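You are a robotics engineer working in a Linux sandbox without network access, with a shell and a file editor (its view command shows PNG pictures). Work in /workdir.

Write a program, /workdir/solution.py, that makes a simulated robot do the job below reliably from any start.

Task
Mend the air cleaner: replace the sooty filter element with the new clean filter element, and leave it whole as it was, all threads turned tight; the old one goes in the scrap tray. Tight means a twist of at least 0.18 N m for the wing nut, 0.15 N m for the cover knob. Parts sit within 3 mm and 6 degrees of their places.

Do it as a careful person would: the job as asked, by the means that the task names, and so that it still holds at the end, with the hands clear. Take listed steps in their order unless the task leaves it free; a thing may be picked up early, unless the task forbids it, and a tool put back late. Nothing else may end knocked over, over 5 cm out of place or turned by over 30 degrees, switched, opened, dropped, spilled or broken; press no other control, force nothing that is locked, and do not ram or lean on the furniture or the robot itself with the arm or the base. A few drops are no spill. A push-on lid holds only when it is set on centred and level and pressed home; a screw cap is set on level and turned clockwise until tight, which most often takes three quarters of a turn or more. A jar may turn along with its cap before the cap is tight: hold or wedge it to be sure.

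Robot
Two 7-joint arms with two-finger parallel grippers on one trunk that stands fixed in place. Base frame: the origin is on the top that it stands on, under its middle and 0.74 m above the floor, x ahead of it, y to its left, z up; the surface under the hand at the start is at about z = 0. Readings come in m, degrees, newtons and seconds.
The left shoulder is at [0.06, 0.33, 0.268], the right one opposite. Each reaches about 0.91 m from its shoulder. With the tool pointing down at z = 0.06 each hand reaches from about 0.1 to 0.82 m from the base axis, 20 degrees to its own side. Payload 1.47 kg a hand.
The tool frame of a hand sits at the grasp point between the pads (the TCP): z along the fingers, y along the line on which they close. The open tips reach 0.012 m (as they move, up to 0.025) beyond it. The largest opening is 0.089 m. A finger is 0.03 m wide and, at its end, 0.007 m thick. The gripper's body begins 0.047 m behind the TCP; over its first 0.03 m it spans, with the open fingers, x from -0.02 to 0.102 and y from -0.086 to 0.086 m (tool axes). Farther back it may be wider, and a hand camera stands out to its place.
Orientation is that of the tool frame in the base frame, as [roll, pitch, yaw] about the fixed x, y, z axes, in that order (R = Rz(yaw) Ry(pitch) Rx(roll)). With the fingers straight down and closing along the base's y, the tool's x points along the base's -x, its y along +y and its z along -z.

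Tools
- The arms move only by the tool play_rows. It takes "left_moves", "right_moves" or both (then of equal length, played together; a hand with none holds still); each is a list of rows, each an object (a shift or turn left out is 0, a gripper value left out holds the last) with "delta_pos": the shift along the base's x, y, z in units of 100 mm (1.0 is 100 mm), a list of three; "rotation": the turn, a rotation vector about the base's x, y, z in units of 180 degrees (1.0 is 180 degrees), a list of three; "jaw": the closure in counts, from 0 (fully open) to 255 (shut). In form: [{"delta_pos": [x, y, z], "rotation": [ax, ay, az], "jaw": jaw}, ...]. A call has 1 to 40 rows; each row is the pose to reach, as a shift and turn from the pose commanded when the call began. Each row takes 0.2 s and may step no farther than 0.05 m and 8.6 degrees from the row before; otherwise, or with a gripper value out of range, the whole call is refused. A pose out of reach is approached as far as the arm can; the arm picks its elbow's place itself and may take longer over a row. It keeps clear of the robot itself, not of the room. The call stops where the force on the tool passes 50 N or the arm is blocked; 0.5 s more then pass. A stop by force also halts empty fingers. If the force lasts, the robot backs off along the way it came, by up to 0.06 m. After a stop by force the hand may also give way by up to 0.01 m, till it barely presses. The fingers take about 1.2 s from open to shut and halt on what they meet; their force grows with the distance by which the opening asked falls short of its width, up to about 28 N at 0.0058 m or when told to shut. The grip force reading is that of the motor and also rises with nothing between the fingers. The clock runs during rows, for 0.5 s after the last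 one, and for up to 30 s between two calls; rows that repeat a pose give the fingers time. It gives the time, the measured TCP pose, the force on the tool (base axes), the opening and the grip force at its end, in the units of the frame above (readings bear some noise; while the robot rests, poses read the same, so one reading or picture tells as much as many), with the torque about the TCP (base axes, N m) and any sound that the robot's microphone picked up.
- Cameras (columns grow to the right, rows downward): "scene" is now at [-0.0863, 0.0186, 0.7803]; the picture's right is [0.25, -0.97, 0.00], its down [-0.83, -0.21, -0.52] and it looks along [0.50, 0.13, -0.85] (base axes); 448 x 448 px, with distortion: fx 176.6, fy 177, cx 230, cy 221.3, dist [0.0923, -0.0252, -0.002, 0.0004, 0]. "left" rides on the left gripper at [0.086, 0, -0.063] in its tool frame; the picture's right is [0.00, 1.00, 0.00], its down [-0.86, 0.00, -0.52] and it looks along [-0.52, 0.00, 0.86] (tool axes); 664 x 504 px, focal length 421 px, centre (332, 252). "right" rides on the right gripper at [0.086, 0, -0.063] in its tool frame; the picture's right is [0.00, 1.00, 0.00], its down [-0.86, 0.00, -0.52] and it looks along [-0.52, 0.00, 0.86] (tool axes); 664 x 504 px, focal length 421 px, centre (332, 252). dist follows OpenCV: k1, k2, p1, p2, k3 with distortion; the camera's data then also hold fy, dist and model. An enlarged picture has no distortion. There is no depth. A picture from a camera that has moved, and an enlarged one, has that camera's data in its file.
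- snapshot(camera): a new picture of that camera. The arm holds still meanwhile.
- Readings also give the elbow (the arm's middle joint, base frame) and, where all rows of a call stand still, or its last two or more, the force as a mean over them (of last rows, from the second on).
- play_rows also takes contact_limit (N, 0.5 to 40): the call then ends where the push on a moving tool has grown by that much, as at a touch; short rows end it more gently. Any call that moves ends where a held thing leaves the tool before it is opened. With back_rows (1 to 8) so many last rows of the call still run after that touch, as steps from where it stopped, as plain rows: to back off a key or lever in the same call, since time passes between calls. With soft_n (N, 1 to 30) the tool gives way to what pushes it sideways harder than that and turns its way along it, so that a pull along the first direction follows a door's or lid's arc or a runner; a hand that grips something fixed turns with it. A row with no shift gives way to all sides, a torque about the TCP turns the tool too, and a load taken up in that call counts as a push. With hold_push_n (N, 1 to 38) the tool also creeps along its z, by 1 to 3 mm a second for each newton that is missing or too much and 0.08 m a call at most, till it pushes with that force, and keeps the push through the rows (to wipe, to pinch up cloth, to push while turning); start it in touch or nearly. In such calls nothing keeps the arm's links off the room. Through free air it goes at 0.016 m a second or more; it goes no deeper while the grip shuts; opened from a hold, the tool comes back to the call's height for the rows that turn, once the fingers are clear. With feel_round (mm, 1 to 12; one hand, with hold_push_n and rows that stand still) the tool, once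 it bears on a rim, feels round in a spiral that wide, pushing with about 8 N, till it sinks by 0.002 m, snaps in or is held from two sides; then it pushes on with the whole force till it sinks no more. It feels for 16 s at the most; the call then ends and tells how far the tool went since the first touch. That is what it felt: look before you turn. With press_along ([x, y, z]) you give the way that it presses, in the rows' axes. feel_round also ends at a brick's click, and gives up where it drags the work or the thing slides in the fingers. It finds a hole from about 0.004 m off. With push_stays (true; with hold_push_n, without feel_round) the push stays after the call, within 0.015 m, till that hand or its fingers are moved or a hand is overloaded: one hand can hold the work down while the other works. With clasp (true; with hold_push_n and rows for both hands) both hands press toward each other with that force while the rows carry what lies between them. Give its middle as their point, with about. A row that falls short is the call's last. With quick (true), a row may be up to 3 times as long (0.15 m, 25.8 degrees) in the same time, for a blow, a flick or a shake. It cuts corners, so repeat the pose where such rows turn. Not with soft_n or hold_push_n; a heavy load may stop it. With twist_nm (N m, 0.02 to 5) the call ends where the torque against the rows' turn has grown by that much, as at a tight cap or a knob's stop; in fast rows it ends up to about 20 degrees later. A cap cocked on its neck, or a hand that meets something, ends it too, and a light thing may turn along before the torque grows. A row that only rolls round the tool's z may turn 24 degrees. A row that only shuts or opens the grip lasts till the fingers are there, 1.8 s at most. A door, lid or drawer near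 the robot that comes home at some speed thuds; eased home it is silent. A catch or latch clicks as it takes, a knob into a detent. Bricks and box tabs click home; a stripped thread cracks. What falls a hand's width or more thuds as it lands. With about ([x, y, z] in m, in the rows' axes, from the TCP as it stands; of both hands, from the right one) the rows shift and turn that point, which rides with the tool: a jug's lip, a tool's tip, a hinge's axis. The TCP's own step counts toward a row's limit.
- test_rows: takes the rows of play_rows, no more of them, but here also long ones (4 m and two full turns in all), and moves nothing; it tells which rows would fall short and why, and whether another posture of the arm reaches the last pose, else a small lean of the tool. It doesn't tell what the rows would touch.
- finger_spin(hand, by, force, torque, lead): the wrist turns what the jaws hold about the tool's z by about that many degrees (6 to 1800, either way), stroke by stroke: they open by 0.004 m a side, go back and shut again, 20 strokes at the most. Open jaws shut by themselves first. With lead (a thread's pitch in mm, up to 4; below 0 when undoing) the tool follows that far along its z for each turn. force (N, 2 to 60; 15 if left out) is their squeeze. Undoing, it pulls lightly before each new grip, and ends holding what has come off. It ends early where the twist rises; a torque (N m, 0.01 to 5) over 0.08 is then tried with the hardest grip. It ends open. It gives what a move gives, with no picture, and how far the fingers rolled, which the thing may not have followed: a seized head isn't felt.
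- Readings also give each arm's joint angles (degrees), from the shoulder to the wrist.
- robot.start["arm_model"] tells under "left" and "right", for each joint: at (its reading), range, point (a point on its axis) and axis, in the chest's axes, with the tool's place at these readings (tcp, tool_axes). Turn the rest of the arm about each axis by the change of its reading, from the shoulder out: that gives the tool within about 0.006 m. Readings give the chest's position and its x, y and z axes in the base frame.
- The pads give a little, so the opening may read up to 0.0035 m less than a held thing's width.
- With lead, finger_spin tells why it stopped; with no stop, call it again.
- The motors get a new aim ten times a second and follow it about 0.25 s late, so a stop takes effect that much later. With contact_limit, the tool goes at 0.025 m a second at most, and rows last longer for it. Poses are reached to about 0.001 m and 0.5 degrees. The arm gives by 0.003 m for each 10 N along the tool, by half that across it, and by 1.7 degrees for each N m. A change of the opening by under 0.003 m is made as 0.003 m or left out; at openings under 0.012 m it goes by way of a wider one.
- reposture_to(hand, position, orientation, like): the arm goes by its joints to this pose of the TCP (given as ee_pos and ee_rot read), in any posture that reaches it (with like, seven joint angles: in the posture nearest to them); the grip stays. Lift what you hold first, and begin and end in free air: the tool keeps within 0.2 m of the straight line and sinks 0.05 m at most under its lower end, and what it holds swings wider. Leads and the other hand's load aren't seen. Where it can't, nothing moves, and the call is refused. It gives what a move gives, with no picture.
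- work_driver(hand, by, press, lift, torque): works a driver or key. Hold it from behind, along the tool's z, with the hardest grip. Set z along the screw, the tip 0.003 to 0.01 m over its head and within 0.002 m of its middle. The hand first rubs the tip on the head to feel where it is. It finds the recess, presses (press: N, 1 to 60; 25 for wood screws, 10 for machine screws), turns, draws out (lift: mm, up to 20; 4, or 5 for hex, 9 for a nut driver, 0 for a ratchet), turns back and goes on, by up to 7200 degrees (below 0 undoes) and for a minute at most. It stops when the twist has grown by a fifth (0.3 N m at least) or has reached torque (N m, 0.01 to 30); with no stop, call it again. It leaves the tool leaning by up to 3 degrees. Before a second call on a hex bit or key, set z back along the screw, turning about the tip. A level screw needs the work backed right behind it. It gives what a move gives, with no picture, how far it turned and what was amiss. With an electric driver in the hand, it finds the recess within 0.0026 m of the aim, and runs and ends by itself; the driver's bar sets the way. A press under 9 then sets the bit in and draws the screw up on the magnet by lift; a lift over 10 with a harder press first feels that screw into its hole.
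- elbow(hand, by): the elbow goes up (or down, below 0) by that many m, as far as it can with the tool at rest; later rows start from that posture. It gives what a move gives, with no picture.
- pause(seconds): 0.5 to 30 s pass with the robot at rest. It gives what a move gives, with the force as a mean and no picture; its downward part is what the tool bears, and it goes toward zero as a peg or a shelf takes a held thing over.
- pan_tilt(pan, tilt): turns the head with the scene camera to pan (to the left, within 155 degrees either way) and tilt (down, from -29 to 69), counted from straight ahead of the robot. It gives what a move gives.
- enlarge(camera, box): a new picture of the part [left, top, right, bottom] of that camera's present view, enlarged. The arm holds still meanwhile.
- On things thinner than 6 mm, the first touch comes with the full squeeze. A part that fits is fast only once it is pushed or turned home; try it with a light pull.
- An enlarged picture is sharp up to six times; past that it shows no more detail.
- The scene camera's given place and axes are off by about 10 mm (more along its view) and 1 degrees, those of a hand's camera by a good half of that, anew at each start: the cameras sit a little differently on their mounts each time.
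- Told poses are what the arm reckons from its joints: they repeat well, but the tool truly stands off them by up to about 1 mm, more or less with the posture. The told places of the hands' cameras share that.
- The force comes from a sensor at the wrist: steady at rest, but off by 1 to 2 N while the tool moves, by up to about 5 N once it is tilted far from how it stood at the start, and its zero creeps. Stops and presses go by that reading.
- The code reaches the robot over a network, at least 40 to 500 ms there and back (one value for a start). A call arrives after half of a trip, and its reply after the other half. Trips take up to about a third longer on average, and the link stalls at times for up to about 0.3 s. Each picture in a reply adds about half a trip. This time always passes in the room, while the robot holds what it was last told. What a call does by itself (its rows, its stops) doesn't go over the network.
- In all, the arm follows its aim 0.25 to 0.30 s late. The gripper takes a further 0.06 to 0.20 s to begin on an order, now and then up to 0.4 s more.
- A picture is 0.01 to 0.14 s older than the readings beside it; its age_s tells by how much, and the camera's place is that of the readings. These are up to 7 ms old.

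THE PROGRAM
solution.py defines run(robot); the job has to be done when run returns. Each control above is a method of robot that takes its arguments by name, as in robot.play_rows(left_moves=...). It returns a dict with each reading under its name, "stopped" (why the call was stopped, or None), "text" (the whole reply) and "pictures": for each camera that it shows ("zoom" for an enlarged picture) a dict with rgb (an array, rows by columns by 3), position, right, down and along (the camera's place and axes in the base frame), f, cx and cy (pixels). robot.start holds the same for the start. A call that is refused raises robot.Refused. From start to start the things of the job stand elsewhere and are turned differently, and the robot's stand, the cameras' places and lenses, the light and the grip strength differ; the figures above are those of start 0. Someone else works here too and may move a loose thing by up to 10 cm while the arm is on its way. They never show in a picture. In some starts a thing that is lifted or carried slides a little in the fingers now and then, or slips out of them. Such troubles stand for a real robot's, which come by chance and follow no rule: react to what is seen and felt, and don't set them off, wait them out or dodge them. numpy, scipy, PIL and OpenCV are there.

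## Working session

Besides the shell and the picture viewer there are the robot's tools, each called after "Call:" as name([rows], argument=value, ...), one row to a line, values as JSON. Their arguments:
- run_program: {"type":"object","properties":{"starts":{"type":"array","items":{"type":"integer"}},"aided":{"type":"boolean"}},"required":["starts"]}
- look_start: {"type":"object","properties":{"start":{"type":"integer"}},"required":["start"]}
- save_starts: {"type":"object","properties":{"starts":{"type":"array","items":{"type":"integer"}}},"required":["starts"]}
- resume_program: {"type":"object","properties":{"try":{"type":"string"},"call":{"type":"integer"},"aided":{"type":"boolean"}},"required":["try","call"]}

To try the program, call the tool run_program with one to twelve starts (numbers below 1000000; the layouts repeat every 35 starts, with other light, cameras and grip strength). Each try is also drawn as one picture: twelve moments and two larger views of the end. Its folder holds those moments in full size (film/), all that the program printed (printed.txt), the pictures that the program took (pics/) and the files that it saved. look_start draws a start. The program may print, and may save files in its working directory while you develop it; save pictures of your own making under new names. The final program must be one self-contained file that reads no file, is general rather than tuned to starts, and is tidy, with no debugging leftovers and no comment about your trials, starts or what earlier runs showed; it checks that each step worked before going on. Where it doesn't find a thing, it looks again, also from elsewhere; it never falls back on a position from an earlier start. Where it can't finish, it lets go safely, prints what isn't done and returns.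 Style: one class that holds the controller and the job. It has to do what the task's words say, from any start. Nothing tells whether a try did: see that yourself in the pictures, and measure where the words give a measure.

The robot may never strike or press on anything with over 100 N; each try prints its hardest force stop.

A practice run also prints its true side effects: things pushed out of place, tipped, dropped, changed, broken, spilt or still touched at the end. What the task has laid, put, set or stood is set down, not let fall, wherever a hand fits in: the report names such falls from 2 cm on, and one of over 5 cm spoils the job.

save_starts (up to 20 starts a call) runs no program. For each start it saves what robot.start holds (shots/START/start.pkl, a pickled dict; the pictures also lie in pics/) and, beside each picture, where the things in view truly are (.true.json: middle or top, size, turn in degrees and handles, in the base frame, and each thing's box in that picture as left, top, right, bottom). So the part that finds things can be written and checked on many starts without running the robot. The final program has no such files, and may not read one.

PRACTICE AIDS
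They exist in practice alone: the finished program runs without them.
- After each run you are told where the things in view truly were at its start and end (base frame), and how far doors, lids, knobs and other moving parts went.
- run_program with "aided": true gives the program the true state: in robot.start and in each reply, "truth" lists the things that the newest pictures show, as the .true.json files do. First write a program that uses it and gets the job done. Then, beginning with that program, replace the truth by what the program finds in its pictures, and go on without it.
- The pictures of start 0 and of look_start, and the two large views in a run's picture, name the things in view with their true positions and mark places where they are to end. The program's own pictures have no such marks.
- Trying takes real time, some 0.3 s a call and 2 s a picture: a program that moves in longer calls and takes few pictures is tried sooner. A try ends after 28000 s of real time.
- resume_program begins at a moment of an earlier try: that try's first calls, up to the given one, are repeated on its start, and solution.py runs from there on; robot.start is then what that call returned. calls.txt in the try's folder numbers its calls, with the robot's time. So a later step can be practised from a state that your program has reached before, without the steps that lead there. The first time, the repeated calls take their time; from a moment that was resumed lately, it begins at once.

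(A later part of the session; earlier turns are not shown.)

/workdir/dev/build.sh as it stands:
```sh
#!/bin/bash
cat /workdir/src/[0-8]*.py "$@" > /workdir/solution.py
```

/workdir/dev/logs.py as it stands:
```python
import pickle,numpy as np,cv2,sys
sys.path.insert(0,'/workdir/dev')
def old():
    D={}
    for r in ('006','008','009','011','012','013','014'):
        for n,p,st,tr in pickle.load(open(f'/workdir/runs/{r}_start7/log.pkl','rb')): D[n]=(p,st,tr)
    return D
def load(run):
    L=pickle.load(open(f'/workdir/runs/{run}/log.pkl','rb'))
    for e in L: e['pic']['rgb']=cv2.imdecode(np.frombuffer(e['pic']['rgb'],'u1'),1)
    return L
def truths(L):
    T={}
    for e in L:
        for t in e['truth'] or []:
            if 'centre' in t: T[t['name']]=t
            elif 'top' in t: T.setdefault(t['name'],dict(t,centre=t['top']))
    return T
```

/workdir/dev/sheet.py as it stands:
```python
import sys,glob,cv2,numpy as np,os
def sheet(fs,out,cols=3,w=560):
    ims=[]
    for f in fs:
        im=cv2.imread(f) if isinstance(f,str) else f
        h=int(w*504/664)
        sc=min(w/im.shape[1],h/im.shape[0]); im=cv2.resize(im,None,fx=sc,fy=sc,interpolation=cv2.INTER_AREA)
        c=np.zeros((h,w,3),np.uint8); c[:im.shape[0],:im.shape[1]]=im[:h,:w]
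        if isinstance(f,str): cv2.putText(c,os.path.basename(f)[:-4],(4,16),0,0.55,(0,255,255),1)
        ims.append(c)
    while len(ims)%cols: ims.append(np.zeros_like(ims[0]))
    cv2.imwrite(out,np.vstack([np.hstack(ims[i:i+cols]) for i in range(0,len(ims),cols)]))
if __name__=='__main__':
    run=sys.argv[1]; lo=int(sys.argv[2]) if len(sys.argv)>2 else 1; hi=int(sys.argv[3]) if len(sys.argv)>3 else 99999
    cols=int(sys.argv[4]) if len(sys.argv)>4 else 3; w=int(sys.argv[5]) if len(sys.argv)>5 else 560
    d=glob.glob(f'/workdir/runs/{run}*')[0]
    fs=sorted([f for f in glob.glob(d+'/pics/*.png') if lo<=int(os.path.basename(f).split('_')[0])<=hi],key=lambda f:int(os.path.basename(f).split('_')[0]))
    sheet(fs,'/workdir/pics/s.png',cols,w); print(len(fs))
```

```bash
cd /workdir; cat src/40_survey.py
```

```text
    # ------------------------------------------------------------------ survey

    def mirrored(self, hand, stations):
        return np.array([self.plumb(x, SIDE[hand] * y, z, SIDE[hand] * yaw) for x, y, z, yaw in stations])

    def resting(self, hand):
        return hand in self.rests and np.abs(self.posture(hand) - self.rests[hand]).max() < 0.02

    def rest(self, hand):
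        """Park an arm at its own side."""
        if not self.resting(hand) and self.swing_to(hand, self.mirrored(hand, RESTS), RESTING):
            self.rests[hand] = self.posture(hand)

    def glance_back(self, hand):
        """Turn the wrist alone till the camera looks at the table between the arms."""
        station, posture = self.station(hand), self.posture(hand)
        yaw = np.degrees(np.arctan2(station[1] / 2, station[0] - 0.1))
        posture[6] = self.wrap(posture[6] - np.radians(yaw - station[3]), 2 * np.pi)
        self.reposture(hand, self.plumb(*station[:3], yaw), posture)
        return self.look(hand)

    def outlooks(self, stations):
        """Look at the table from these stations with each hand in turn."""
        views = []
        for hand in SIDE:
            self.rest(self.other(hand))
            for station in self.mirrored(hand, stations):
                if self.swing_to(hand, [station]):
                    views.append(self.look(hand))
        return views

    def take_stock(self, views, names):
        """Search the views anew for these things; tell whether all of them were found."""
        self.things.clear()
        for name in names:
            facing = self.things.get("cleaner") if name == "leaflet" else None
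            pose, score = self.search(name, views, facing=facing)
            if score > PARTS[name]["score"]:
                self.things[name] = pose
        return len(self.things) == len(names)

    def survey(self):
        """Find what stands on the table. The arms swing only once the tall things are known."""
        views = [self.view_of(hand, self.robot.start["pictures"][hand]) for hand in SIDE]
        views += [self.glance_back(hand) for hand in SIDE]
        self.take_stock(views, ("cleaner", "leaflet"))
        for hand in sorted(SIDE, key=lambda hand: -SIDE[hand] * self.station(hand)[1]):
            self.rest(hand)
            views.append(self.look(hand))
        for stations in OUTLOOKS:
            views += self.outlooks(stations)
            if self.take_stock(views, ("cleaner", "leaflet", "tray", "new element")):
                break
        for name in ("cleaner", "tray", "new element"):
            if name not in self.things:
                raise RuntimeError(f"the {name} was not found")
        self.bare = self.bare_table(views)
        self.outline_table()

    def look_from_above(self, hand, pose, height, earlier, aside=0.0):
        """A clear view of a place, if the hand can get one, from another side than the earlier ones."""
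        options, prices, room = [], [], self.room()
        for yaw, back, rise in itertools.product(range(0, 360, 30), (0.03, 0.12), (0, 0.08)):
            x, y, _ = pose[:3, 3] + self.apply(self.frame(yaw=yaw), (back, aside, 0))
            apart = [abs(self.wrap(yaw - self.yaw_of(view["tool"]))) for view in earlier]
            options.append([self.plumb(x, y, height + rise, yaw)])
            lens = self.apply(self.tool_frame(options[-1][0]), self.lenses[hand])
            sight = np.linspace(lens, pose[:3, 3], 20)
            screened = np.min([self.box_distance(sight[:17], box) for box in room], axis=0) < 0.012
            prices.append(30 * (back + rise) + 0.15 * (120 - min([120, *apart])) + 3 * screened.sum())
        return [] if self.approach(hand, options, prices=prices) is None else [self.look(hand)]

    # ------------------------------------------------------------------ calibration

    def mounted(self):
        """The parts on the cleaner with their poses."""
        return [(name, self.things["cleaner"] @ pose) for name, pose in self.stack.items()]

    def calibrate(self, hand):
        """Learn how a camera truly sits on its hand, from views of the cleaner from three sides
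        and from two right over it, half a turn apart."""
        self.set_jaws(hand, OPEN)
        views = []
        for height, aside in ((0.32, 0.07), (0.32, -0.07), (0.24, 0.0)):
            views += self.look_from_above(hand, self.things["cleaner"], height, views, aside)
        for reach in (COARSE, FINE):
            self.sightings[hand] = []
            if self.refine_mount(hand, views, reach) < 2:
                raise RuntimeError(f"the {hand} camera gets no clear views of the cleaner")
        over = [self.plumb(*self.things["cleaner"][:2, 3], 0.24, yaw) for yaw in range(0, 360, 15)]
        if self.approach(hand, [(station, station + HALF_TURN) for station in over]) is not None:
            views = [self.look(hand)]
            self.roll(hand, 180)
            self.refine_mount(hand, [*views, self.look(hand)])

    def refine_mount(self, hand, views, reach=FINE):
        """Add what these views show of the cleaner to the camera's sightings, and tell their count."""
        group = [("cleaner", np.eye(4))]
        group += [(name, pose) for name, pose in self.stack.items() if name == "cover" and reach == COARSE]
        for view in views:
            pose, merit = self.measure([view], group, self.things["cleaner"], reach, self.mounted())
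            if merit > SURE:
                points, normals = self.shown_edges(view, self.free_range(view, ("cleaner",)),
                                                   group, pose, self.mounted(), 250)
                camera = {key: view[key] for key in ("told", "focal", "middle", "dist", "rays")}
                self.sightings[hand].append((camera, points, normals,
                                             self.project(view, self.apply(pose, points))))
        if len(self.sightings[hand]) > 1:
            self.fit_mount(hand)
        return len(self.sightings[hand])

    def fit_mount(self, hand):
        """The camera's mount and the cleaner's pose that explain all sightings best."""
        cleaner = self.things["cleaner"]
        spread = np.array([0.008, 0.008, 0.008, 0.7, 0.7, 0.7, 0.03, 0.03, 20])

        def unpack(numbers):
            x, y, yaw = numbers[6:] * spread[6:]
            return self.frame(*numbers[:6] * spread[:6]), cleaner @ self.frame(x, y, 0, yaw)

        def errors(numbers):
            mount, pose = unpack(numbers)
            misses = [(self.project(camera, self.apply(pose, points), camera["told"] @ mount) - pixels)
                      * normals for camera, points, normals, pixels in self.sightings[hand]]
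            return np.append(np.concatenate(misses).sum(axis=1), numbers)

        numbers = least_squares(errors, np.ones(9) / 2, diff_step=0.02).x
        self.mounts[hand], self.things["cleaner"] = unpack(numbers)

    def take_turn(self, hand):
        """Give one arm the room, and have its camera calibrated."""
        self.rest(self.other(hand))
        if self.resting(hand):
            self.swing_to(hand, self.mirrored(hand, STANDBY))
        if hand not in self.mounts:
            self.calibrate(hand)

    # ------------------------------------------------------------------ room on the table

    @staticmethod
    def grid():
        return [np.arange(WORK_AREA[k], WORK_AREA[k + 2], CELL) for k in (0, 1)]

    def cells(self):
        return np.stack([*np.meshgrid(*self.grid()), np.zeros_like(self.bare)], axis=-1)

    def bare_table(self, views):
        """How surely the views show bare wood in each cell; 0.4 where they show nothing."""
        return self.layer(views, [self.free_range(view) for view in views], "wood", *self.grid(), 0)

    def outline_table(self):
        """Take the table's top to be the hull of the bare wood that joins the cleaner or the tray.
        A part is easily lost near its edge and behind the leaflet, where the next bench begins."""
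        bare = cv2.erode((self.bare > 0.6).astype(np.uint8), np.ones((3, 3), np.uint8))
        labels = cv2.connectedComponents(bare)[1]
        near = (self.distances(self.things["cleaner"]) < 0.17) | (self.distances(self.things["tray"]) < 0.12)
        own = np.isin(labels, labels[near]) * bare
        if not own.any():
            raise RuntimeError("no bare table was found round the cleaner")
        hull = cv2.convexHull(cv2.findNonZero(own))
        top = cv2.fillConvexPoly(own, hull, 1)
        self.brink = self.ramp(CELL * cv2.distanceTransform(top, cv2.DIST_L2, 5), 0.15, 0) ** 2
        if "leaflet" in self.things:
            leaflet, cells = self.things["leaflet"], self.cells()
            behind = self.box_distance(cells, (leaflet @ self.frame(y=0.1), (0.21, 0.13, 1), 0))
            self.brink = np.maximum(self.brink, 0.6 * self.ramp(behind, 0.06, 0))
            yaw = self.yaw_of(leaflet) + self.wrap(cv2.minAreaRect(hull)[2] - self.yaw_of(leaflet), 90)
            table = self.frame(*self.things["cleaner"][:3, 3], yaw)
            edge = self.apply(np.linalg.inv(table), cells[top > 0])[:, 1].max()
            self.things["next bench"] = table @ self.frame(y=edge + 0.16)

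    @staticmethod
    def at(table_map, points):
        """What a map of the table holds under some points."""
        squares = np.round((np.asarray(points)[..., :2] - WORK_AREA[:2]) / CELL).astype(int)
        columns, rows = np.moveaxis(np.clip(squares, 0, np.subtract(table_map.shape[::-1], 1)), -1, 0)
        return table_map[rows, columns]

    def note_table(self, view):
        self.bare = np.clip(self.bare + 1.2 * (self.bare_table([view]) - 0.4), 0, 1)

    def distances(self, pose):
        return np.linalg.norm(self.cells()[..., :2] - pose[:2, 3], axis=-1)

    def shun(self, pose):
        """Set nothing down at this place any more."""
        self.bare[self.distances(pose) < 0.04] = 0

    def leeway(self, name):
        """For each cell, how much room would be left round a part that is set down there."""
        cells = self.cells()
        bare = cv2.medianBlur(self.bare.astype(np.float32), 3) > 0.6
        room = CELL * (cv2.distanceTransform(bare.astype(np.uint8), cv2.DIST_L2, 5) - 0.5)
        for other, pose in self.things.items():
            length, breadth, _ = PARTS[other]["size"]
            spare = 0.035 if other == "new element" else 0.01
            room = np.minimum(room, self.box_distance(cells, (pose, (length / 2, breadth / 2, 1), spare)))
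        return room - PARTS[name]["size"][0] / 2

    def spots(self, hands, name):
        """Free places for a part within easy reach of these hands, with their prices, best first."""
        cells, leeway = self.cells(), self.leeway(name)
        prices = 12 * self.distances(self.things["cleaner"]) + 5 * self.brink
        prices += 150 * np.maximum(0, 0.045 - leeway)
        prices[leeway < 0.012] = np.inf
        for hand in hands:
            reach = np.linalg.norm(cells[..., :2] - self.arms[hand]["points"][1, :2], axis=-1)
            prices += 60 * np.maximum(0, np.abs(reach - 0.42) - 0.15)
            prices[np.abs(reach - 0.42) > 0.23] = np.inf
        spots = []
        while len(spots) < 24 and np.isfinite(prices.min()):
            best = np.unravel_index(prices.argmin(), prices.shape)
            spots.append((cells[best], prices[best]))
            prices[np.linalg.norm(cells - cells[best], axis=-1) < 0.055] = np.inf
        return spots
```

```bash
cd /workdir; dev/build.sh; cd dev; time OMP_NUM_THREADS=1 python3 plan.py 9 2>&1 | tail -15
```

```text
The air cleaner is mended, and the old element is in the scrap tray.
9 cpu 63 t 448 rep 25 halved 10 carried 9.9 exposed 0.00 cal l [(-30, 0.32), (-150, 0.4), (90, 0.32)] cal l [(105, 0.24), (-75, 0.24)] l:kno l:cov l:nut l:pla l:sle l:old l:new l:sle l:pla l:nut l:cov l:kno
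real	1m3.908s
user	1m1.094s
sys	0m2.314s
```

```bash
cd /workdir; cat dev/d_drop.py; cat dev/sum.sh; cat dev/build.sh; ls runs | tail -5; ls runs | wc -l
```

```text
class Dropper(Dev):
    """Practice only: lets go of loads on the way, to exercise the recovery."""
    left=None; drops=0; chance=0.4
    def call(self,control,**a):
        h=self.holder(); rows=h and a.get(h+'_moves')
        if not h: self.left=None
        if control=='play_rows' and rows and not any('jaw' in r for r in rows):
            if self.left is None:
                r=self.dice; name=self.loads[h][0]
                p=self.chance*(0.3 if name in self.dropped else 1)
                self.left=(r.uniform(0.02,0.14) if r.uniform()<0.6 else r.uniform(0.14,0.45)) if r.uniform()<p else 1e9
            run=np.cumsum(np.linalg.norm(np.diff([[0,0,0]]+[r['delta_pos'] for r in rows],axis=0),axis=1))/10
            if run[-1]>self.left and 'contact_limit' not in a:
                k=int(np.searchsorted(run,self.left)); rows=[dict(r) for r in rows[:k+4]]
                for r in rows[k:]: r['jaw']=int(255*(1-(self.spans[h]+0.007)/OPEN))
                rows+=rows[-1:]*2
                self.dropped.add(self.loads[h][0]); self.left=None
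                super().call(control,**{h+'_moves':rows[:40]}); self.say('DROPPED',self.loads[h][0],self.tool(h)[:3,3]); raise self.Slipped
            self.left-=run[-1]
        return super().call(control,**a)
def run(robot):
    sys.stdout=open('out.txt','w',buffering=1)
    j=Dropper(robot); j.dropped=set(); j.dice=np.random.default_rng(int(abs(robot.start['right_ee_pos'][0])*1e4+robot.start['pictures']['left']['rgb'].sum()))
    try: j.mend(); print('DONE')
    except RuntimeError as e: print('GAVE UP',e); j.give_up(e)
    except Exception:
        import traceback; traceback.print_exc(file=sys.stdout)
#!/bin/bash
for d in /workdir/runs/$1_start*; do echo "== $(basename $d) $(grep '^\[' $d/out.txt | tail -1 | cut -d']' -f1)]"; grep -E 'TAKE.*False|FIT.*False|SCRAP False|FIND|MADE OUT|GAVE|DONE|Traceback|Error|SET DOWN -> False|DROPPED|DRAG|FIT knob True' $d/out.txt | sed 's/^\[\([0-9]*\) [0-9 ]*\]/\1/; s/  */ /g; s/MADE OUT [a-z ]*\[[^]]*\] yaw [-0-9]* /~/; s/ yaw [-0-9.]*//' | uniq | tr '\n' ';' | cut -c1-${2:-1500}; echo; done
#!/bin/bash
cat /workdir/src/[0-8]*.py "$@" > /workdir/solution.py
042_start1018
042_start1019
042_start1020
042_start1021
042_start1022
172
```

```bash
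cd /workdir; cat dev/story.py; cat dev/ends.py; python3 dev/story.py 042
```

```text
"""story.py RUN [from to]: all hand pictures of a try as a sheet; without a range, the count of double feels."""
import sys,glob,cv2,numpy as np
sys.path.insert(0,'/workdir/dev')
from ends import pics
from sheet import sheet
if len(sys.argv)==2:
    for run in sorted(glob.glob(f'/workdir/runs/{sys.argv[1]}_*')):
        C=[l.split() for l in open(run+'/calls.txt') if l.split()[0].isdigit()]
        D=[C[i][0] for i in range(len(C)-2) if C[i][3]==C[i+1][3]=='pause' and C[i+2][3]!='snapshot']
        print(run.split('/')[-1],len(C),'pics',len(pics(run)),'double feels at',D)
else:
    P=pics('/workdir/runs/'+sys.argv[1].replace('_','_start'))[int(sys.argv[2]):int(sys.argv[3])]; ims=[]
    for f,p in P:
        im=cv2.imread(f); cv2.putText(im,f.split('/')[-1][:-4],(6,40),0,1.4,(0,0,0),7); cv2.putText(im,f.split('/')[-1][:-4],(6,40),0,1.4,(255,255,255),2); ims.append(im)
    sheet(ims,'/workdir/pics/s.png',8,240)
"""ends.py RUN : for each try the pictures taken right over the cleaner during the build-up, and the last one."""
import sys,glob,json,cv2,numpy as np,re
sys.path.insert(0,'/workdir/dev')
from sheet import sheet
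def pics(run):
    P=[]
    for f in sorted(glob.glob(f'{run}/pics/*.png'),key=lambda f:int(f.split('/')[-1].split('_')[0])):
        if 'scene' in f: continue
        P.append((f,json.load(open(f[:-3]+'json'))))
    return P
def crop(f,p,pt,half,label):
    im=cv2.imread(f); d=np.array(pt)-p['position']; z=d@p['along']; x,y=p['cx']+p['f']*(d@p['right'])/z,p['cy']+p['f']*(d@p['down'])/z
    k=150/(half*p['f']/z); im=cv2.warpAffine(im,np.array([[k,0,150-k*x],[0,k,150-k*y]]),(300,300),flags=cv2.INTER_AREA)
    cv2.putText(im,label,(4,16),0,0.5,(255,255,255),2); cv2.putText(im,label,(4,16),0,0.5,(0,0,0),1); return im
if __name__=='__main__':
    ims=[]
    for a in sys.argv[1:]:
        run,cx,cy,tx,ty=a.split(','); P=pics('/workdir/runs/'+run.replace('_','_start'))
        f,p=P[-1]; ims.append(crop(f,p,(float(cx),float(cy),0.16),0.07,run+' '+f.split('/')[-1]))
        def near(p):
            d=np.array([float(tx),float(ty),0.02])-p['position']; z=d@p['along']
            return 0<z<0.26 and np.hypot(d@p['right'],d@p['down'])/z<0.3
        f,p=[e for e in P if near(e[1])][-1]; ims.append(crop(f,p,(float(tx),float(ty),0.02),0.11,run+' '+f.split('/')[-1]))
    sheet(ims,'/workdir/pics/s.png',min(len(ims),6),260)
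042_start1000 590 pics 55 double feels at []
042_start1012 591 pics 58 double feels at []
042_start1013 541 pics 56 double feels at ['304']
042_start1014 600 pics 66 double feels at ['297', '499']
042_start1015 544 pics 56 double feels at ['356']
042_start1016 554 pics 54 double feels at []
042_start1017 601 pics 62 double feels at []
042_start1018 521 pics 52 double feels at []
042_start1019 670 pics 72 double feels at ['358']
042_start1020 710 pics 73 double feels at ['449']
042_start1021 835 pics 90 double feels at ['294', '465']
042_start1022 533 pics 51 double feels at []
```

```bash
cd /workdir; dev/build.sh dev/d_log.py dev/d_drop.py; python3 -c "import ast;ast.parse(open('solution.py').read())"
```

```text
(no output)
```

Call:
run_program(starts=[1020,1021,1013,1014,1015,1019,1016,1017], aided=true)

```text
start 1020: the program ran to its end; ended at 2415 s after 1034 calls; force stops 1, the hardest at 50 N; side effects: none; picture: runs/043_start1020/film.png
truly, at the start (base frame, m): clean filter element middle [0.015, 0.21, 0.024], turned -63.0 degrees; filter cover middle [0.12, 0.12, 0.123], turned -135.0 degrees; cover knob middle [0.12, 0.12, 0.176], turned -135.0 degrees; scrap tray top [0.462, 0.301, 0.004], turned -107.0 degrees; air cleaner leaflet middle [0.239, -0.053, 0.133], turned -136.0 degrees; scrap tray middle [0.462, 0.301, 0.013], turned -107.0 degrees
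truly, at the end (base frame, m): filter cover middle [0.12, 0.12, 0.123], turned 45.0 degrees; cover knob middle [0.12, 0.12, 0.176], turned -40.0 degrees; sooty filter element middle [0.463, 0.298, 0.028], turned 73.0 degrees; scrap tray top [0.462, 0.301, 0.004], turned -107.0 degrees

start 1021: the program ran to its end; ended at 1065 s after 465 calls; force stops 0; side effects: cleaner sooty was dropped, not set down; picture: runs/043_start1021/film.png
truly, at the start (base frame, m): clean filter element middle [0.232, 0.016, 0.024], turned 167.0 degrees; filter cover middle [0.1, 0.18, 0.123], turned 90.0 degrees; cover knob middle [0.1, 0.18, 0.176], turned 90.0 degrees; scrap tray top [0.206, -0.211, 0.004], turned 70.0 degrees; scrap tray middle [0.206, -0.211, 0.013], turned 70.0 degrees
truly, at the end (base frame, m): clean filter element middle [0.26, 0.27, 0.024], turned -180.0 degrees; foam sleeve middle [0.059, 0.6, 0.021], turned -89.0 degrees; filter plate middle [0.22, 0.55, 0.007], turned -180.0 degrees; filter cover middle [-0.091, -0.161, 0.045], turned 135.0 degrees; wing nut middle [-0.051, 0.58, 0.01], turned -90.0 degrees; cover knob middle [0.251, 0.14, 0.009], turned -75.0 degrees; sooty filter element middle [0.078, -0.005, 0.023], turned -92.0 degrees; scrap tray top [0.207, -0.211, 0.004], turned 70.0 degrees

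start 1013: the program ran to its end; ended at 1195 s after 617 calls; force stops 0; side effects: none; picture: runs/043_start1013/film.png
truly, at the start (base frame, m): clean filter element middle [0.513, -0.066, 0.024], turned 20.0 degrees; filter cover middle [0.4, 0.08, 0.123], turned 90.0 degrees; cover knob middle [0.4, 0.08, 0.176], turned 90.0 degrees; scrap tray top [0.454, -0.316, 0.004], turned 117.0 degrees; air cleaner leaflet middle [0.194, -0.044, 0.133], turned 92.0 degrees; scrap tray middle [0.454, -0.316, 0.013], turned 117.0 degrees
truly, at the end (base frame, m): clean filter element middle [0.4, 0.079, 0.102], turned 90.0 degrees; foam sleeve middle [0.4, 0.08, 0.103], turned 90.0 degrees; filter plate middle [0.4, 0.08, 0.132], turned 90.0 degrees; filter cover middle [0.4, 0.08, 0.123], turned -90.0 degrees; wing nut middle [0.4, 0.08, 0.149], turned 28.0 degrees; cover knob middle [0.4, 0.08, 0.176], turned 143.0 degrees; sooty filter element middle [0.456, -0.322, 0.028], turned 118.0 degrees; scrap tray top [0.454, -0.316, 0.004], turned 117.0 degrees

start 1014: the program ran to its end; ended at 1531 s after 753 calls; force stops 0; side effects: none; picture: runs/043_start1014/film.png
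truly, at the start (base frame, m): clean filter element middle [0.008, 0.086, 0.024], turned 1.0 degrees; filter cover middle [0.15, -0.13, 0.123], turned -90.0 degrees; cover knob middle [0.15, -0.13, 0.176], turned -90.0 degrees; scrap tray top [0.183, 0.092, 0.004], turned 118.0 degrees; air cleaner leaflet middle [0.46, -0.193, 0.133], turned -91.0 degrees
truly, at the end (base frame, m): filter cover middle [0.151, -0.13, 0.123], turned -90.0 degrees; cover knob middle [0.15, -0.13, 0.176], turned 15.0 degrees; sooty filter element middle [0.184, 0.093, 0.028], turned -87.0 degrees; scrap tray top [0.183, 0.092, 0.004], turned 118.0 degrees

start 1015: the program ran to its end; ended at 2741 s after 1123 calls; force stops 0; side effects: none; picture: runs/043_start1015/film.png
truly, at the start (base frame, m): clean filter element middle [0.006, 0.193, 0.024], turned 116.0 degrees; filter cover middle [0.15, -0.03, 0.123], turned -90.0 degrees; cover knob middle [0.15, -0.03, 0.176], turned -90.0 degrees; scrap tray top [0.175, 0.197, 0.004], turned -99.0 degrees; air cleaner leaflet middle [0.434, -0.025, 0.133], turned -94.0 degrees
truly, at the end (base frame, m): filter cover middle [0.15, -0.029, 0.123], turned -90.0 degrees; cover knob middle [0.165, -0.027, 0.179], turned 104.0 degrees; sooty filter element middle [0.174, 0.195, 0.028], turned -101.0 degrees; scrap tray top [0.175, 0.197, 0.004], turned -99.0 degrees

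start 1019: the program ran to its end; ended at 2466 s after 1164 calls; force stops 0; side effects: cleaner sooty was dropped, not set down; cleaner cover was dropped, not set down; picture: runs/043_start1019/film.png
truly, at the start (base frame, m): clean filter element middle [0.205, -0.303, 0.024], turned -138.0 degrees; filter cover middle [0.1, -0.12, 0.123], turned 90.0 degrees; cover knob middle [0.1, -0.12, 0.176], turned 90.0 degrees; scrap tray top [0.079, -0.514, 0.004], turned 77.0 degrees
truly, at the end (base frame, m): foam sleeve middle [0.1, -0.119, 0.102], turned 90.0 degrees; filter plate middle [0.101, -0.12, 0.132], turned 90.0 degrees; filter cover middle [0.099, -0.12, 0.123], turned -90.0 degrees; wing nut middle [0.1, -0.12, 0.149], turned -125.0 degrees; cover knob middle [0.1, -0.12, 0.176], turned 0.0 degrees; sooty filter element middle [0.08, -0.516, 0.028], turned -103.0 degrees; scrap tray top [0.08, -0.514, 0.004], turned 77.0 degrees

start 1016: the program ran to its end; ended at 1164 s after 478 calls; force stops 0; side effects: none; picture: runs/043_start1016/film.png
truly, at the start (base frame, m): clean filter element middle [-0.007, 0.479, 0.024], turned 141.0 degrees; filter cover middle [0.15, 0.17, 0.123], turned -90.0 degrees; cover knob middle [0.15, 0.17, 0.176], turned -90.0 degrees; scrap tray top [0.287, 0.541, 0.004], turned -105.0 degrees; scrap tray middle [0.287, 0.541, 0.013], turned -105.0 degrees
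truly, at the end (base frame, m): clean filter element middle [-0.007, 0.479, 0.024], turned 141.0 degrees; foam sleeve middle [0.15, 0.17, 0.103], turned -90.0 degrees; filter plate middle [0.15, 0.17, 0.133], turned -90.0 degrees; filter cover middle [0.231, -0.1, 0.045], turned -135.0 degrees; wing nut middle [-0.005, -0.058, 0.007], turned -17.0 degrees; cover knob middle [0.152, 0.009, 0.009], turned -44.0 degrees; scrap tray top [0.287, 0.541, 0.004], turned -105.0 degrees

start 1017: the program ran to its end; ended at 3369 s after 1436 calls; force stops 0; side effects: none; picture: runs/043_start1017/film.png
truly, at the start (base frame, m): filter cover middle [0.15, -0.03, 0.123], turned -90.0 degrees; cover knob middle [0.15, -0.03, 0.176], turned -90.0 degrees; air cleaner leaflet middle [0.415, -0.012, 0.133], turned -79.0 degrees
truly, at the end (base frame, m): filter cover middle [0.15, -0.03, 0.123], turned 90.0 degrees; wing nut middle [0.15, -0.03, 0.149], turned 34.0 degrees; cover knob middle [0.15, -0.03, 0.176], turned -77.0 degrees; sooty filter element middle [0.222, 0.354, 0.028], turned -67.0 degrees
```

```bash
cd /workdir; dev/sum.sh 043 1800
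```

```text
== 043_start1013 [617 1195 2088]
134 DROPPED cover [0.3207 0.1847 0.3032];137 FIND cover;148 ~tilt 91 merit 0.68 TRUE [0.317, 0.227, 0.036] tilt 91;268 DROPPED nut [0.4003 0.0807 0.2403];271 FIND nut;278 ~tilt 0 merit 0.64 TRUE [0.4, 0.08, 0.153] tilt 0;317 DROPPED plate [0.3999 0.0805 0.2234];320 FIND plate;327 ~tilt 0 merit 0.82 TRUE [0.4, 0.08, 0.133] tilt 0;613 FIT knob True;DONE;

== 043_start1014 [753 1531 2805]
269 FIND new element;280 ~tilt 0 merit 0.83 TRUE [0.008, 0.086, 0.024] tilt 0;295 DROPPED new element [0.0547 0.0873 0.2687];298 FIND new element;311 ~tilt 0 merit 0.82 TRUE [0.036, 0.085, 0.024] tilt 0;443 DROPPED nut [ 0.2897 -0.0311 0.2401];446 FIND nut;459 ~tilt 96 merit 0.58 TRUE [0.3, -0.09, 0.007] tilt 96;483 FIND nut;494 ~tilt 0 merit 0.76 TRUE [0.46, 0.107, 0.01] tilt 0;494 FIT nut False;508 DROPPED nut [0.4639 0.1152 0.2283];511 FIND nut;524 ~tilt 97 merit 0.57 TRUE [0.478, 0.137, 0.007] tilt 96;548 FIND nut;559 ~tilt 0 merit 0.72 TRUE [0.275, -0.033, 0.01] tilt 0;559 FIT nut False;651 DROPPED knob [ 0.2805 -0.1303 0.0871];654 FIND knob;665 ~tilt 0 merit 0.85 TRUE [0.28, -0.13, 0.009] tilt 0;675 DROPPED knob [ 0.2793 -0.1297 0.1084];678 FIND knob;690 ~tilt 0 merit 0.83 TRUE [0.282, -0.13, 0.009] tilt 0;749 FIT knob True;DONE;

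== 043_start1015 [1123 2741 4831]
117 DROPPED knob [ 0.1502 -0.0303 0.2397];120 FIND knob;127 ~tilt 0 merit 0.57 TRUE [0.15, -0.03, 0.181] tilt 0;285 DROPPED sleeve [ 0.1496 -0.0298 0.2611];288 FIND sleeve;295 ~tilt 0 merit 0.95 TRUE [0.15, -0.031, 0.103] tilt 0;328 DROPPED old element [ 0.1501 -0.0304 0.2684];331 FIND old element;338 ~tilt 0 merit 0.76 TRUE [0.151, -0.03, 0.102] tilt 0;423 DROPPED plate [ 0.46 -0.4399 0.2425];426 FIND plate;437 ~tilt 0 merit 0.84 TRUE [0.46, -0.439, 0.007] tilt 0;473 DROPPED nut [ 0.15 -0.0303 0.24 ];476 FIND nut;483 ~tilt 98 merit 0.23 None;494 ~tilt 97 merit 0.58 TRUE [0.263, 0.153, 0.007] tilt 96;510 FIND nut;522 ~tilt 98 merit 0.56 TRUE [0.268, 0.143, 0.007] tilt 96;538 FIT nut False;543 FIT nut False;555 FIND nut;567 ~tilt 96 merit 0.49 TRUE [0.049, 0.102, 0.007] tilt 96;582 TAKE right nut False;601 TAKE right nut False;623 FIND nut;634 ~tilt 95 merit 0.49 TRUE [0.052, 0.083, 0.007] tilt 96;651 TAKE right nut False;656 FIND nut;668 ~tilt 0 merit 0.68 TRUE [0.049, 0.103, 0.01] tilt 0;746 FIND cover;758 ~tilt 0 merit 0.82 TRUE [0.322, -0.354, 0.045] tilt 0;770 DROPPED cover [ 0.2181 -0.1591 0.3036];773 FIND cover;788 ~tilt 91 merit 0.78 TRUE [0.421, -0.461, 0.036] tilt 91;803 FIND cover;818 ~tilt 91 merit 0.76 TRUE [0.257, -0.291, 0.036] tilt 91;842 FIT cover False;879 TAKE right knob False;882 FIND knob;895 ~tilt 4 merit 0.51 TRUE [0.28, -0.07, 0.009] tilt 0;910 FIT knob False;912 DROPPED knob [0.2737 0.0345 0.2393];915 FIND knob;949 ~tilt 0 merit 0.00 TRUE [0.165, -0.027, 0.179] tilt 49;1007 ~tilt 89 merit 0.44 TRUE [0.165, -0.027, 0.179] tilt 49;1013 FIND knob;1050 ~tilt 0 merit 0.00 TRUE [0.165, -0.027, 0.179] tilt 49;1085 ~tilt 88 merit 0.12 TRUE [0.165, -0.027, 0.179] tilt 49;1119 ~tilt 0 merit 0.00 TRUE [0.165, -0.027, 0.179]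 tilt 49;GAVE UP the knob is not t

== 043_start1016 [478 1164 2093]
145 FIND cover;152 ~tilt 0 merit 0.78 TRUE [0.15, 0.17, 0.123] tilt 0;167 FIND cover;174 ~tilt 0 merit 0.79 TRUE [0.15, 0.169, 0.123] tilt 0;267 DROPPED nut [ 0.0905 -0.0993 0.0983];270 FIND nut;284 ~tilt 178 merit 0.33 None;300 ~tilt 99 merit 0.32 None;307 ~tilt 1 merit 0.28 None;337 ~tilt 0 merit 0.19 TRUE [-0.005, -0.057, 0.01] tilt 155;348 ~tilt 180 merit 0.24 TRUE [-0.005, -0.057, 0.01] tilt 154;414 ~tilt 134 merit 0.12 None;428 ~tilt 180 merit 0.08 TRUE [-0.005, -0.058, 0.007] tilt 123;460 ~tilt 123 merit 0.64 TRUE [-0.005, -0.058, 0.007] tilt 123;460 FIND nut;467 ~tilt 119 merit 0.59 TRUE [-0.005, -0.058, 0.007] tilt 123;467 DRAG nut;468 DRAG nut;469 DRAG nut;470 DRAG nut;471 DRAG nut;472 DRAG nut;473 DRAG nut;474 DRAG nut;GAVE UP the nut could not be taken;

== 043_start1017 [1436 3369 5851]
118 DROPPED knob [0.1602 0.1303 0.2394];121 FIND knob;132 ~tilt 180 merit 0.65 TRUE [0.27, 0.24, 0.009] tilt 180;155 FIND knob;167 ~tilt 91 merit 0.54 TRUE [0.216, 0.1, 0.015] tilt 90;253 DROPPED nut [0.1882 0.1426 0.24 ];256 FIND nut;269 ~tilt 94 merit 0.52 TRUE [0.245, 0.065, 0.007] tilt 96;300 TAKE left nut False;325 FIND nut;338 ~tilt 96 merit 0.49 TRUE [0.257, -0.162, 0.007] tilt 96;366 FIND nut;379 ~tilt 124 merit 0.63 TRUE [0.192, 0.194, 0.007] tilt 123;390 DROPPED plate [ 0.2381 -0.1475 0.2429];393 FIND plate;405 ~tilt 10 merit 0.83 TRUE [0.209, -0.119, 0.011] tilt 11;426 TAKE left plate False;454 TAKE right plate False;476 TAKE left plate False;498 FIND plate;509 ~tilt 171 merit 0.39 TRUE [0.191, -0.103, 0.013] tilt 0;521 ~tilt 0 merit 0.83 TRUE [0.191, -0.103, 0.013] tilt 0;540 FIND plate;551 ~tilt 5 merit 0.84 TRUE [0.231, -0.106, 0.01] tilt 5;640 DROPPED new element [0.0187 0.1832 0.2679];643 FIND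 new element;656 ~tilt 0 merit 0.91 TRUE [0.017, 0.182, 0.024] tilt 0;670 DROPPED new element [0.0164 0.182 0.2684];673 FIND new element;686 ~tilt 0 merit 0.92 TRUE [0.016, 0.177, 0.024] tilt 0;722 DROPPED sleeve [ 0.2239 -0.3965 0.2474];725 FIND sleeve;736 ~tilt 0 merit 0.97 TRUE [0.252, -0.446, 0.021] tilt 0;765 FIT sleeve False;828 DROPPED nut [ 0.248 -0.0603 0.2393];831 FIND nut;843 ~tilt 0 merit 0.76 TRUE [0.22, -0.021, 0.01] tilt 1;843 FIND nut;850 ~tilt 0 merit 0.71 TRUE [0.22, -0.021, 0.01] tilt 1;850 DRAG nut;865 FIND nut;877 ~tilt 96 merit 0.57 TRUE [0.234, -0.049, 0.007] tilt 96;902 FIND nut;915 ~tilt 96 merit 0.30 TRUE [0.287, 0.243, 0.007] tilt 96;923 ~tilt 0 merit 0.15 TRUE [0.287, 0.243, 0.007] tilt 96;940 ~tilt 180 merit 0.18 TRUE [0.287, 0.243, 0.007] tilt 96;968 ~tilt 96 merit 0.57 TRUE [0.287, 0.243, 0.007] tilt 96;994 FIND nut;1008 ~tilt 97 merit

== 043_start1019 [1163 2466 4356]
286 FIND sleeve;298 ~tilt 138 merit 0.67 TRUE [-0.034, 0.079, 0.041] tilt 140;305 FIND sleeve;317 ~tilt 145 merit 0.75 TRUE [-0.035, 0.079, 0.04] tilt 147;320 TAKE right sleeve False;321 TAKE right sleeve False;362 FIND sleeve;388 ~tilt 180 merit 0.82 TRUE [-0.03, 0.094, 0.021] tilt 180;420 FIND sleeve;434 ~tilt 180 merit 0.63 TRUE [-0.158, 0.169, 0.047] tilt 122;452 DROPPED sleeve [-0.1204 0.1598 0.0432];455 FIND sleeve;469 ~tilt 180 merit 0.92 TRUE [-0.128, 0.156, 0.028] tilt 180;481 TAKE right sleeve False;486 FIND sleeve;500 ~tilt 180 merit 0.83 TRUE [-0.194, 0.197, 0.021] tilt 180;529 FIND sleeve;545 ~tilt 180 merit 0.90 TRUE [-0.17, -0.479, 0.049] tilt 115;586 DROPPED old element [ 0.1533 -0.239 0.4178];589 FIND old element;604 ~tilt 98 merit 0.64 None;618 DROPPED old element [-0.1143 -0.5828 0.2614];621 FIND old element;632 ~tilt 100 merit 0.80 None;648 SCRAP False;658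 FIND old element;669 ~tilt 0 merit 0.79 None;669 SCRAP False;742 FIND sleeve;760 ~tilt 90 merit 0.84 TRUE [-0.101, -0.588, 0.051] tilt 90;760 FIT sleeve False;783 FIND sleeve;794 ~tilt 0 merit 0.97 TRUE [0.238, -0.581, 0.021] tilt 0;794 FIT sleeve False;918 DROPPED cover [ 0.1098 -0.0865 0.3037];921 FIND cover;933 ~tilt 0 merit 0.00 TRUE [0.319, 0.208, 0.036] tilt 91;961 ~tilt 90 merit 0.70 TRUE [0.319, 0.208, 0.036] tilt 91;973 DROPPED cover [0.2445 0.1881 0.3037];976 FIND cover;987 ~tilt 91 merit 0.63 TRUE [0.333, -0.016, 0.036] tilt 91;1011 FIT cover False;1027 FIND cover;1038 ~tilt 0 merit 0.82 TRUE [0.134, 0.079, 0.045] tilt 0;1082 DROPPED knob [ 0.0984 -0.1204 0.2024];1085 FIND knob;1094 ~tilt 0 merit 0.77 TRUE [0.1, -0.12, 0.181] tilt 0;1159 FIT knob True;DONE;

== 043_start1020 [1034 2415 4005]
236 DROPPED plate [0.2768 0.1269 0.303 ];239 FIND plate;252 ~tilt 9 merit 0.82 TRUE [0.189, 0.092, 0.01] tilt 9;252 FIND plate;259 ~tilt 9 merit 0.85 TRUE [0.189, 0.092, 0.01] tilt 9;274 TAKE left nut False;278 FIND nut;291 ~tilt 0 merit 0.57 TRUE [0.273, 0.267, 0.01] tilt 0;291 TAKE left nut False;291 FIND nut;298 ~tilt 0 merit 0.54 TRUE [0.273, 0.267, 0.01] tilt 0;323 DRAG nut;330 FIND nut;344 ~tilt 0 merit 0.56 TRUE [0.258, 0.266, 0.01] tilt 0;426 DRAG plate;436 FIND plate;449 ~tilt 5 merit 0.80 TRUE [0.249, 0.143, 0.01] tilt 6;499 FIND new element;508 ~tilt 0 merit 0.84 TRUE [0.015, 0.21, 0.024] tilt 0;561 DROPPED old element [0.2938 0.2094 0.2701];564 FIND old element;576 ~tilt 98 merit 0.77 TRUE [0.319, 0.211, 0.023] tilt 99;599 FIND old element;610 ~tilt 98 merit 0.85 TRUE [0.614, 0.281, 0.023] tilt 99;610 SCRAP False;636 FIND old element;647 ~tilt 99 merit 0.72 TRUE [0.674, 0.304, 0.023] tilt 99;647 SCRAP False;657 DROPPED old element [0.6777 0.3023 0.1223];660 FIND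 old element;672 ~tilt 100 merit 0.79 TRUE [0.676, 0.303, 0.023] tilt 99;686 SCRAP False;696 FIND old element;707 ~tilt 0 merit 0.78 TRUE [0.633, 0.342, 0.024] tilt 0;707 SCRAP False;821 DROPPED nut [0.5907 0.2059 0.0881];824 FIND nut;835 ~tilt 0 merit 0.71 TRUE [0.593, 0.205, 0.01] tilt 0;906 DROPPED cover [0.2818 0.4184 0.3248];909 FIND cover;920 ~tilt 91 merit 0.67 TRUE [0.199, 0.478, 0.036] tilt 91;944 FIT cover False;1030 FIT knob True;DONE;

== 043_start1021 [464 1065 1731]
137 DROPPED knob [0.25 0.14 0.2396];140 FIND knob;153 ~tilt 0 merit 0.90 TRUE [0.207, 0.154, 0.009] tilt 0;191 DROPPED cover [-0.0201 -0.1416 0.3642];194 FIND cover;210 ~tilt 94 merit 0.61 TRUE [0.193, -0.206, 0.045] tilt 93;383 DROPPED old element [0.1347 0.0559 0.2699];386 FIND old element;397 ~tilt 98 merit 0.82 TRUE [0.078, -0.005, 0.023] tilt 99;397 FIND old element;404 ~tilt 98 merit 0.84 TRUE [0.078, -0.005, 0.023] tilt 99;455 DRAG old element;456 DRAG old element;457 DRAG old element;458 DRAG old element;459 DRAG old element;460 DRAG old element;GAVE UP the old element could not be taken;
```

```bash
cd /workdir; grep -n -i "stop" runs/043_start1020/out.txt | grep -v -i "contact\|touch\|twist" | head; grep -n -i "50\|force" runs/043_start1020/calls.txt | grep -i "force" | head; cat runs/043_start1020/printed.txt | head; grep -E 'TAKE|FIT|SCRAP|FIND|SET DOWN|DROPPED|DRAG' runs/043_start1020/out.txt | cut -c1-110 | head -90
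```

```text
441:[328 736 1116]    play l 11 {'hold_push_n': 4, 'press_along': [0, 0, -1]} [  0.2605   0.2617   0.0391 -29.6   ] w 0.0 23.1 F [-0.3 -0.7 -0.2] Tz -0.03 q [ 54 -13 -35 163 -14  48   3] stops so far: 1, the hardest at 50 N | stopped in row 5 (left hand): the force on the tool passed its limit at 50 N (the readings are from after the stop); the commanded pose is now the measured one
442:[329 738 1118]    play l 2  [  0.2602   0.2617   0.0873 -29.7   ] w 0.0 22.5 F [-0.4 -0.6 -0.5] Tz -0.02 q [ 51 -24 -31 161 -16  61   5] stops so far: 1, the hardest at 50 N
443:[330 740 1120]    play l 1  [  0.2603   0.2622   0.0868 -29.7   ] w 0.05 0.0 F [-0.5 -0.6 -0.7] Tz -0.02 q [ 51 -24 -31 161 -16  61   5] stops so far: 1, the hardest at 50 N
445:[331 742 1123]    play l 5  [  0.2598   0.2618   0.2602 -29.8   ] w 0.05 0.0 F [-0.5 -0.9 -0.4] Tz -0.04 q [ 50 -40 -22 141 -12  96   7] stops so far: 1, the hardest at 50 N
446:[332 744 1125]    play l 4  [  0.2181   0.2528   0.2594 -29.7   ] w 0.05 0.1 F [-0.5 -0.7  0. ] Tz 0.0 q [ 48 -67 -13 156 -12  91  13] stops so far: 1, the hardest at 50 N
450:[335 748 1132]    play l 2  [  0.2844   0.249    0.2596 -30.3   ] w 0.05 0.0 F [-0.3 -0.8  0.4] Tz 0.01 q [ 49 -54 -21 150 -17  82   9] stops so far: 1, the hardest at 50 N
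451:[336 750 1133]    play l 4  [  0.284    0.2485   0.1182 -30.1   ] w 0.05 0.0 F [-0.8 -0.8  0. ] Tz 0.0 q [ 46 -45 -30 169 -26  54  10] stops so far: 1, the hardest at 50 N
455:[340 754 1139]    play l 2  [  0.284    0.2489   0.1788 -30.2   ] w 0.05 0.1 F [-0.4 -0.9  0.4] Tz 0.0 q [ 47 -52 -25 163 -21  68   9] stops so far: 1, the hardest at 50 N
456:[341 758 1142]    play l 16  [   0.2327    0.2493    0.1778 -150.    ] w 0.05 0.1 F [-0.7 -1.   0.1] Tz 0.01 q [ 73 -79 -38 166 -38  90 -86] stops so far: 1, the hardest at 50 N
457:[342 759 1144]    play l 2  [   0.2318    0.2494    0.1171 -149.9   ] w 0.05 0.1 F [-0.5 -0.9  0.1] Tz 0.02 q [ 69 -77 -49 174 -48  81 -86] stops so far: 1, the hardest at 50 N
[112 270 385] TAKE left knob True
[116 275 394] SET DOWN knob tilt 0 [ 0.321  0.249  0.029 91.619 -1.135 -0.034]
[123 288 411] SET DOWN -> True
[135 312 442] TAKE left cover True
[139 318 457] SET DOWN cover tilt 0 [ 0.312  0.428  0.091 90.28  -0.653 -0.003]
[146 333 474] SET DOWN -> True
[210 485 712] TAKE left nut True
[215 490 724] SET DOWN nut tilt 0 [  0.262   0.188   0.027 108.594   0.864   0.274]
[222 507 746] SET DOWN -> True
[234 528 776] TAKE left plate True
[236 532 783] DROPPED plate [0.2768 0.1269 0.303 ]
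[239 537 787] FIND plate
[252 556 829] FIND plate
[274 616 907] TAKE left nut False
[278 619 912] FIND nut
[291 638 954] TAKE left nut False
[291 638 955] FIND nut
[309 699 1061] TAKE left knob True
[314 706 1076] SET DOWN knob tilt 0 [ 0.541  0.129  0.028 14.799 -0.441  0.002]
[321 720 1094] SET DOWN -> True
[323 721 1099] DRAG nut
[330 740 1120] FIND nut
[381 856 1290] TAKE right nut True
[387 870 1324] SET DOWN nut tilt 0 [ 0.53  -0.01   0.031  3.712 -0.233 -0.005]
[394 887 1343] SET DOWN -> True
[413 925 1397] TAKE left nut True
[417 931 1416] SET DOWN nut tilt 0 [ 0.59   0.208  0.027 45.824 -1.063 -0.015]
[424 948 1437] SET DOWN -> True
[426 949 1442] DRAG plate
[436 984 1499] FIND plate
[461 1040 1593] TAKE left plate True
[467 1051 1625] SET DOWN plate tilt 0 [   0.268    0.262    0.031 -175.794    6.547    0.48 ]
[474 1072 1651] SET DOWN -> True
[486 1096 1686] TAKE left sleeve True
[490 1103 1703] SET DOWN sleeve tilt 0 [  0.449   0.491   0.05  -90.135  -0.24    0.001]
[497 1118 1729] SET DOWN -> True
[499 1120 1732] FIND new element
[526 1194 1840] TAKE right new element True
[534 1214 1886] SET DOWN new element tilt 0 [  0.54    0.003   0.06   90.228 -20.271  -0.079]
[541 1229 1910] SET DOWN -> True
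[559 1272 1973] TAKE left old element True
[561 1276 1979] DROPPED old element [0.2938 0.2094 0.2701]
[564 1280 1983] FIND old element
[588 1335 2070] TAKE left old element True
[592 1344 2100] SET DOWN old element tilt 36 [  0.625   0.337   0.055  18.542   8.607 -54.825]
[599 1360 2125] SET DOWN -> True
[599 1360 2125] FIND old element
[610 1379 2171] SCRAP False
[622 1418 2230] TAKE left old element True
[629 1443 2303] SET DOWN old element tilt 36 [  0.624   0.336   0.057  12.34   -8.927 -54.956]
[636 1460 2332] SET DOWN -> True
[636 1460 2332] FIND old element
[647 1478 2377] SCRAP False
[657 1512 2423] DROPPED old element [0.6777 0.3023 0.1223]
[660 1516 2429] FIND old element
[682 1575 2525] TAKE left old element True
[686 1585 2557] SCRAP False
[689 1596 2584] SET DOWN old element tilt 36 [  0.628   0.335   0.048  -4.124  -7.446 -54.736]
[696 1612 2617] SET DOWN -> True
[696 1612 2617] FIND old element
[707 1631 2668] SCRAP False
[717 1666 2716] TAKE left old element True
[721 1673 2741] SET DOWN old element tilt 0 [ 0.463  0.3    0.059 72.97  -0.446  0.001]
[728 1690 2774] SET DOWN -> True
[730 1692 2780] SCRAP True
[743 1718 2825] TAKE left new element True
[760 1760 2929] FIT new element True
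[772 1784 2962] TAKE left sleeve True
[786 1812 3023] FIT sleeve True
[797 1832 3051] TAKE left plate True
[811 1857 3089] FIT plate True
[821 1878 3113] DROPPED nut [0.5907 0.2059 0.0881]
[824 1883 3117] FIND nut
[845 1933 3185] TAKE left nut True
[894 2069 3446] FIT nut True
[904 2093 3473] TAKE left cover True
[906 2097 3481] DROPPED cover [0.2818 0.4184 0.3248]
[909 2102 3487] FIND cover
[930 2152 3565] TAKE left cover True
[935 2173 3624] SET DOWN cover tilt 0 [  0.378   0.487   0.102 120.175 -58.678  -0.15 ]
[942 2196 3657] SET DOWN -> True
[944 2197 3660] FIT cover False
[954 2217 3685] TAKE left cover True
[969 2248 3736] FIT cover True
[980 2270 3760] TAKE left knob True
[1030 2404 3994] FIT knob True
```

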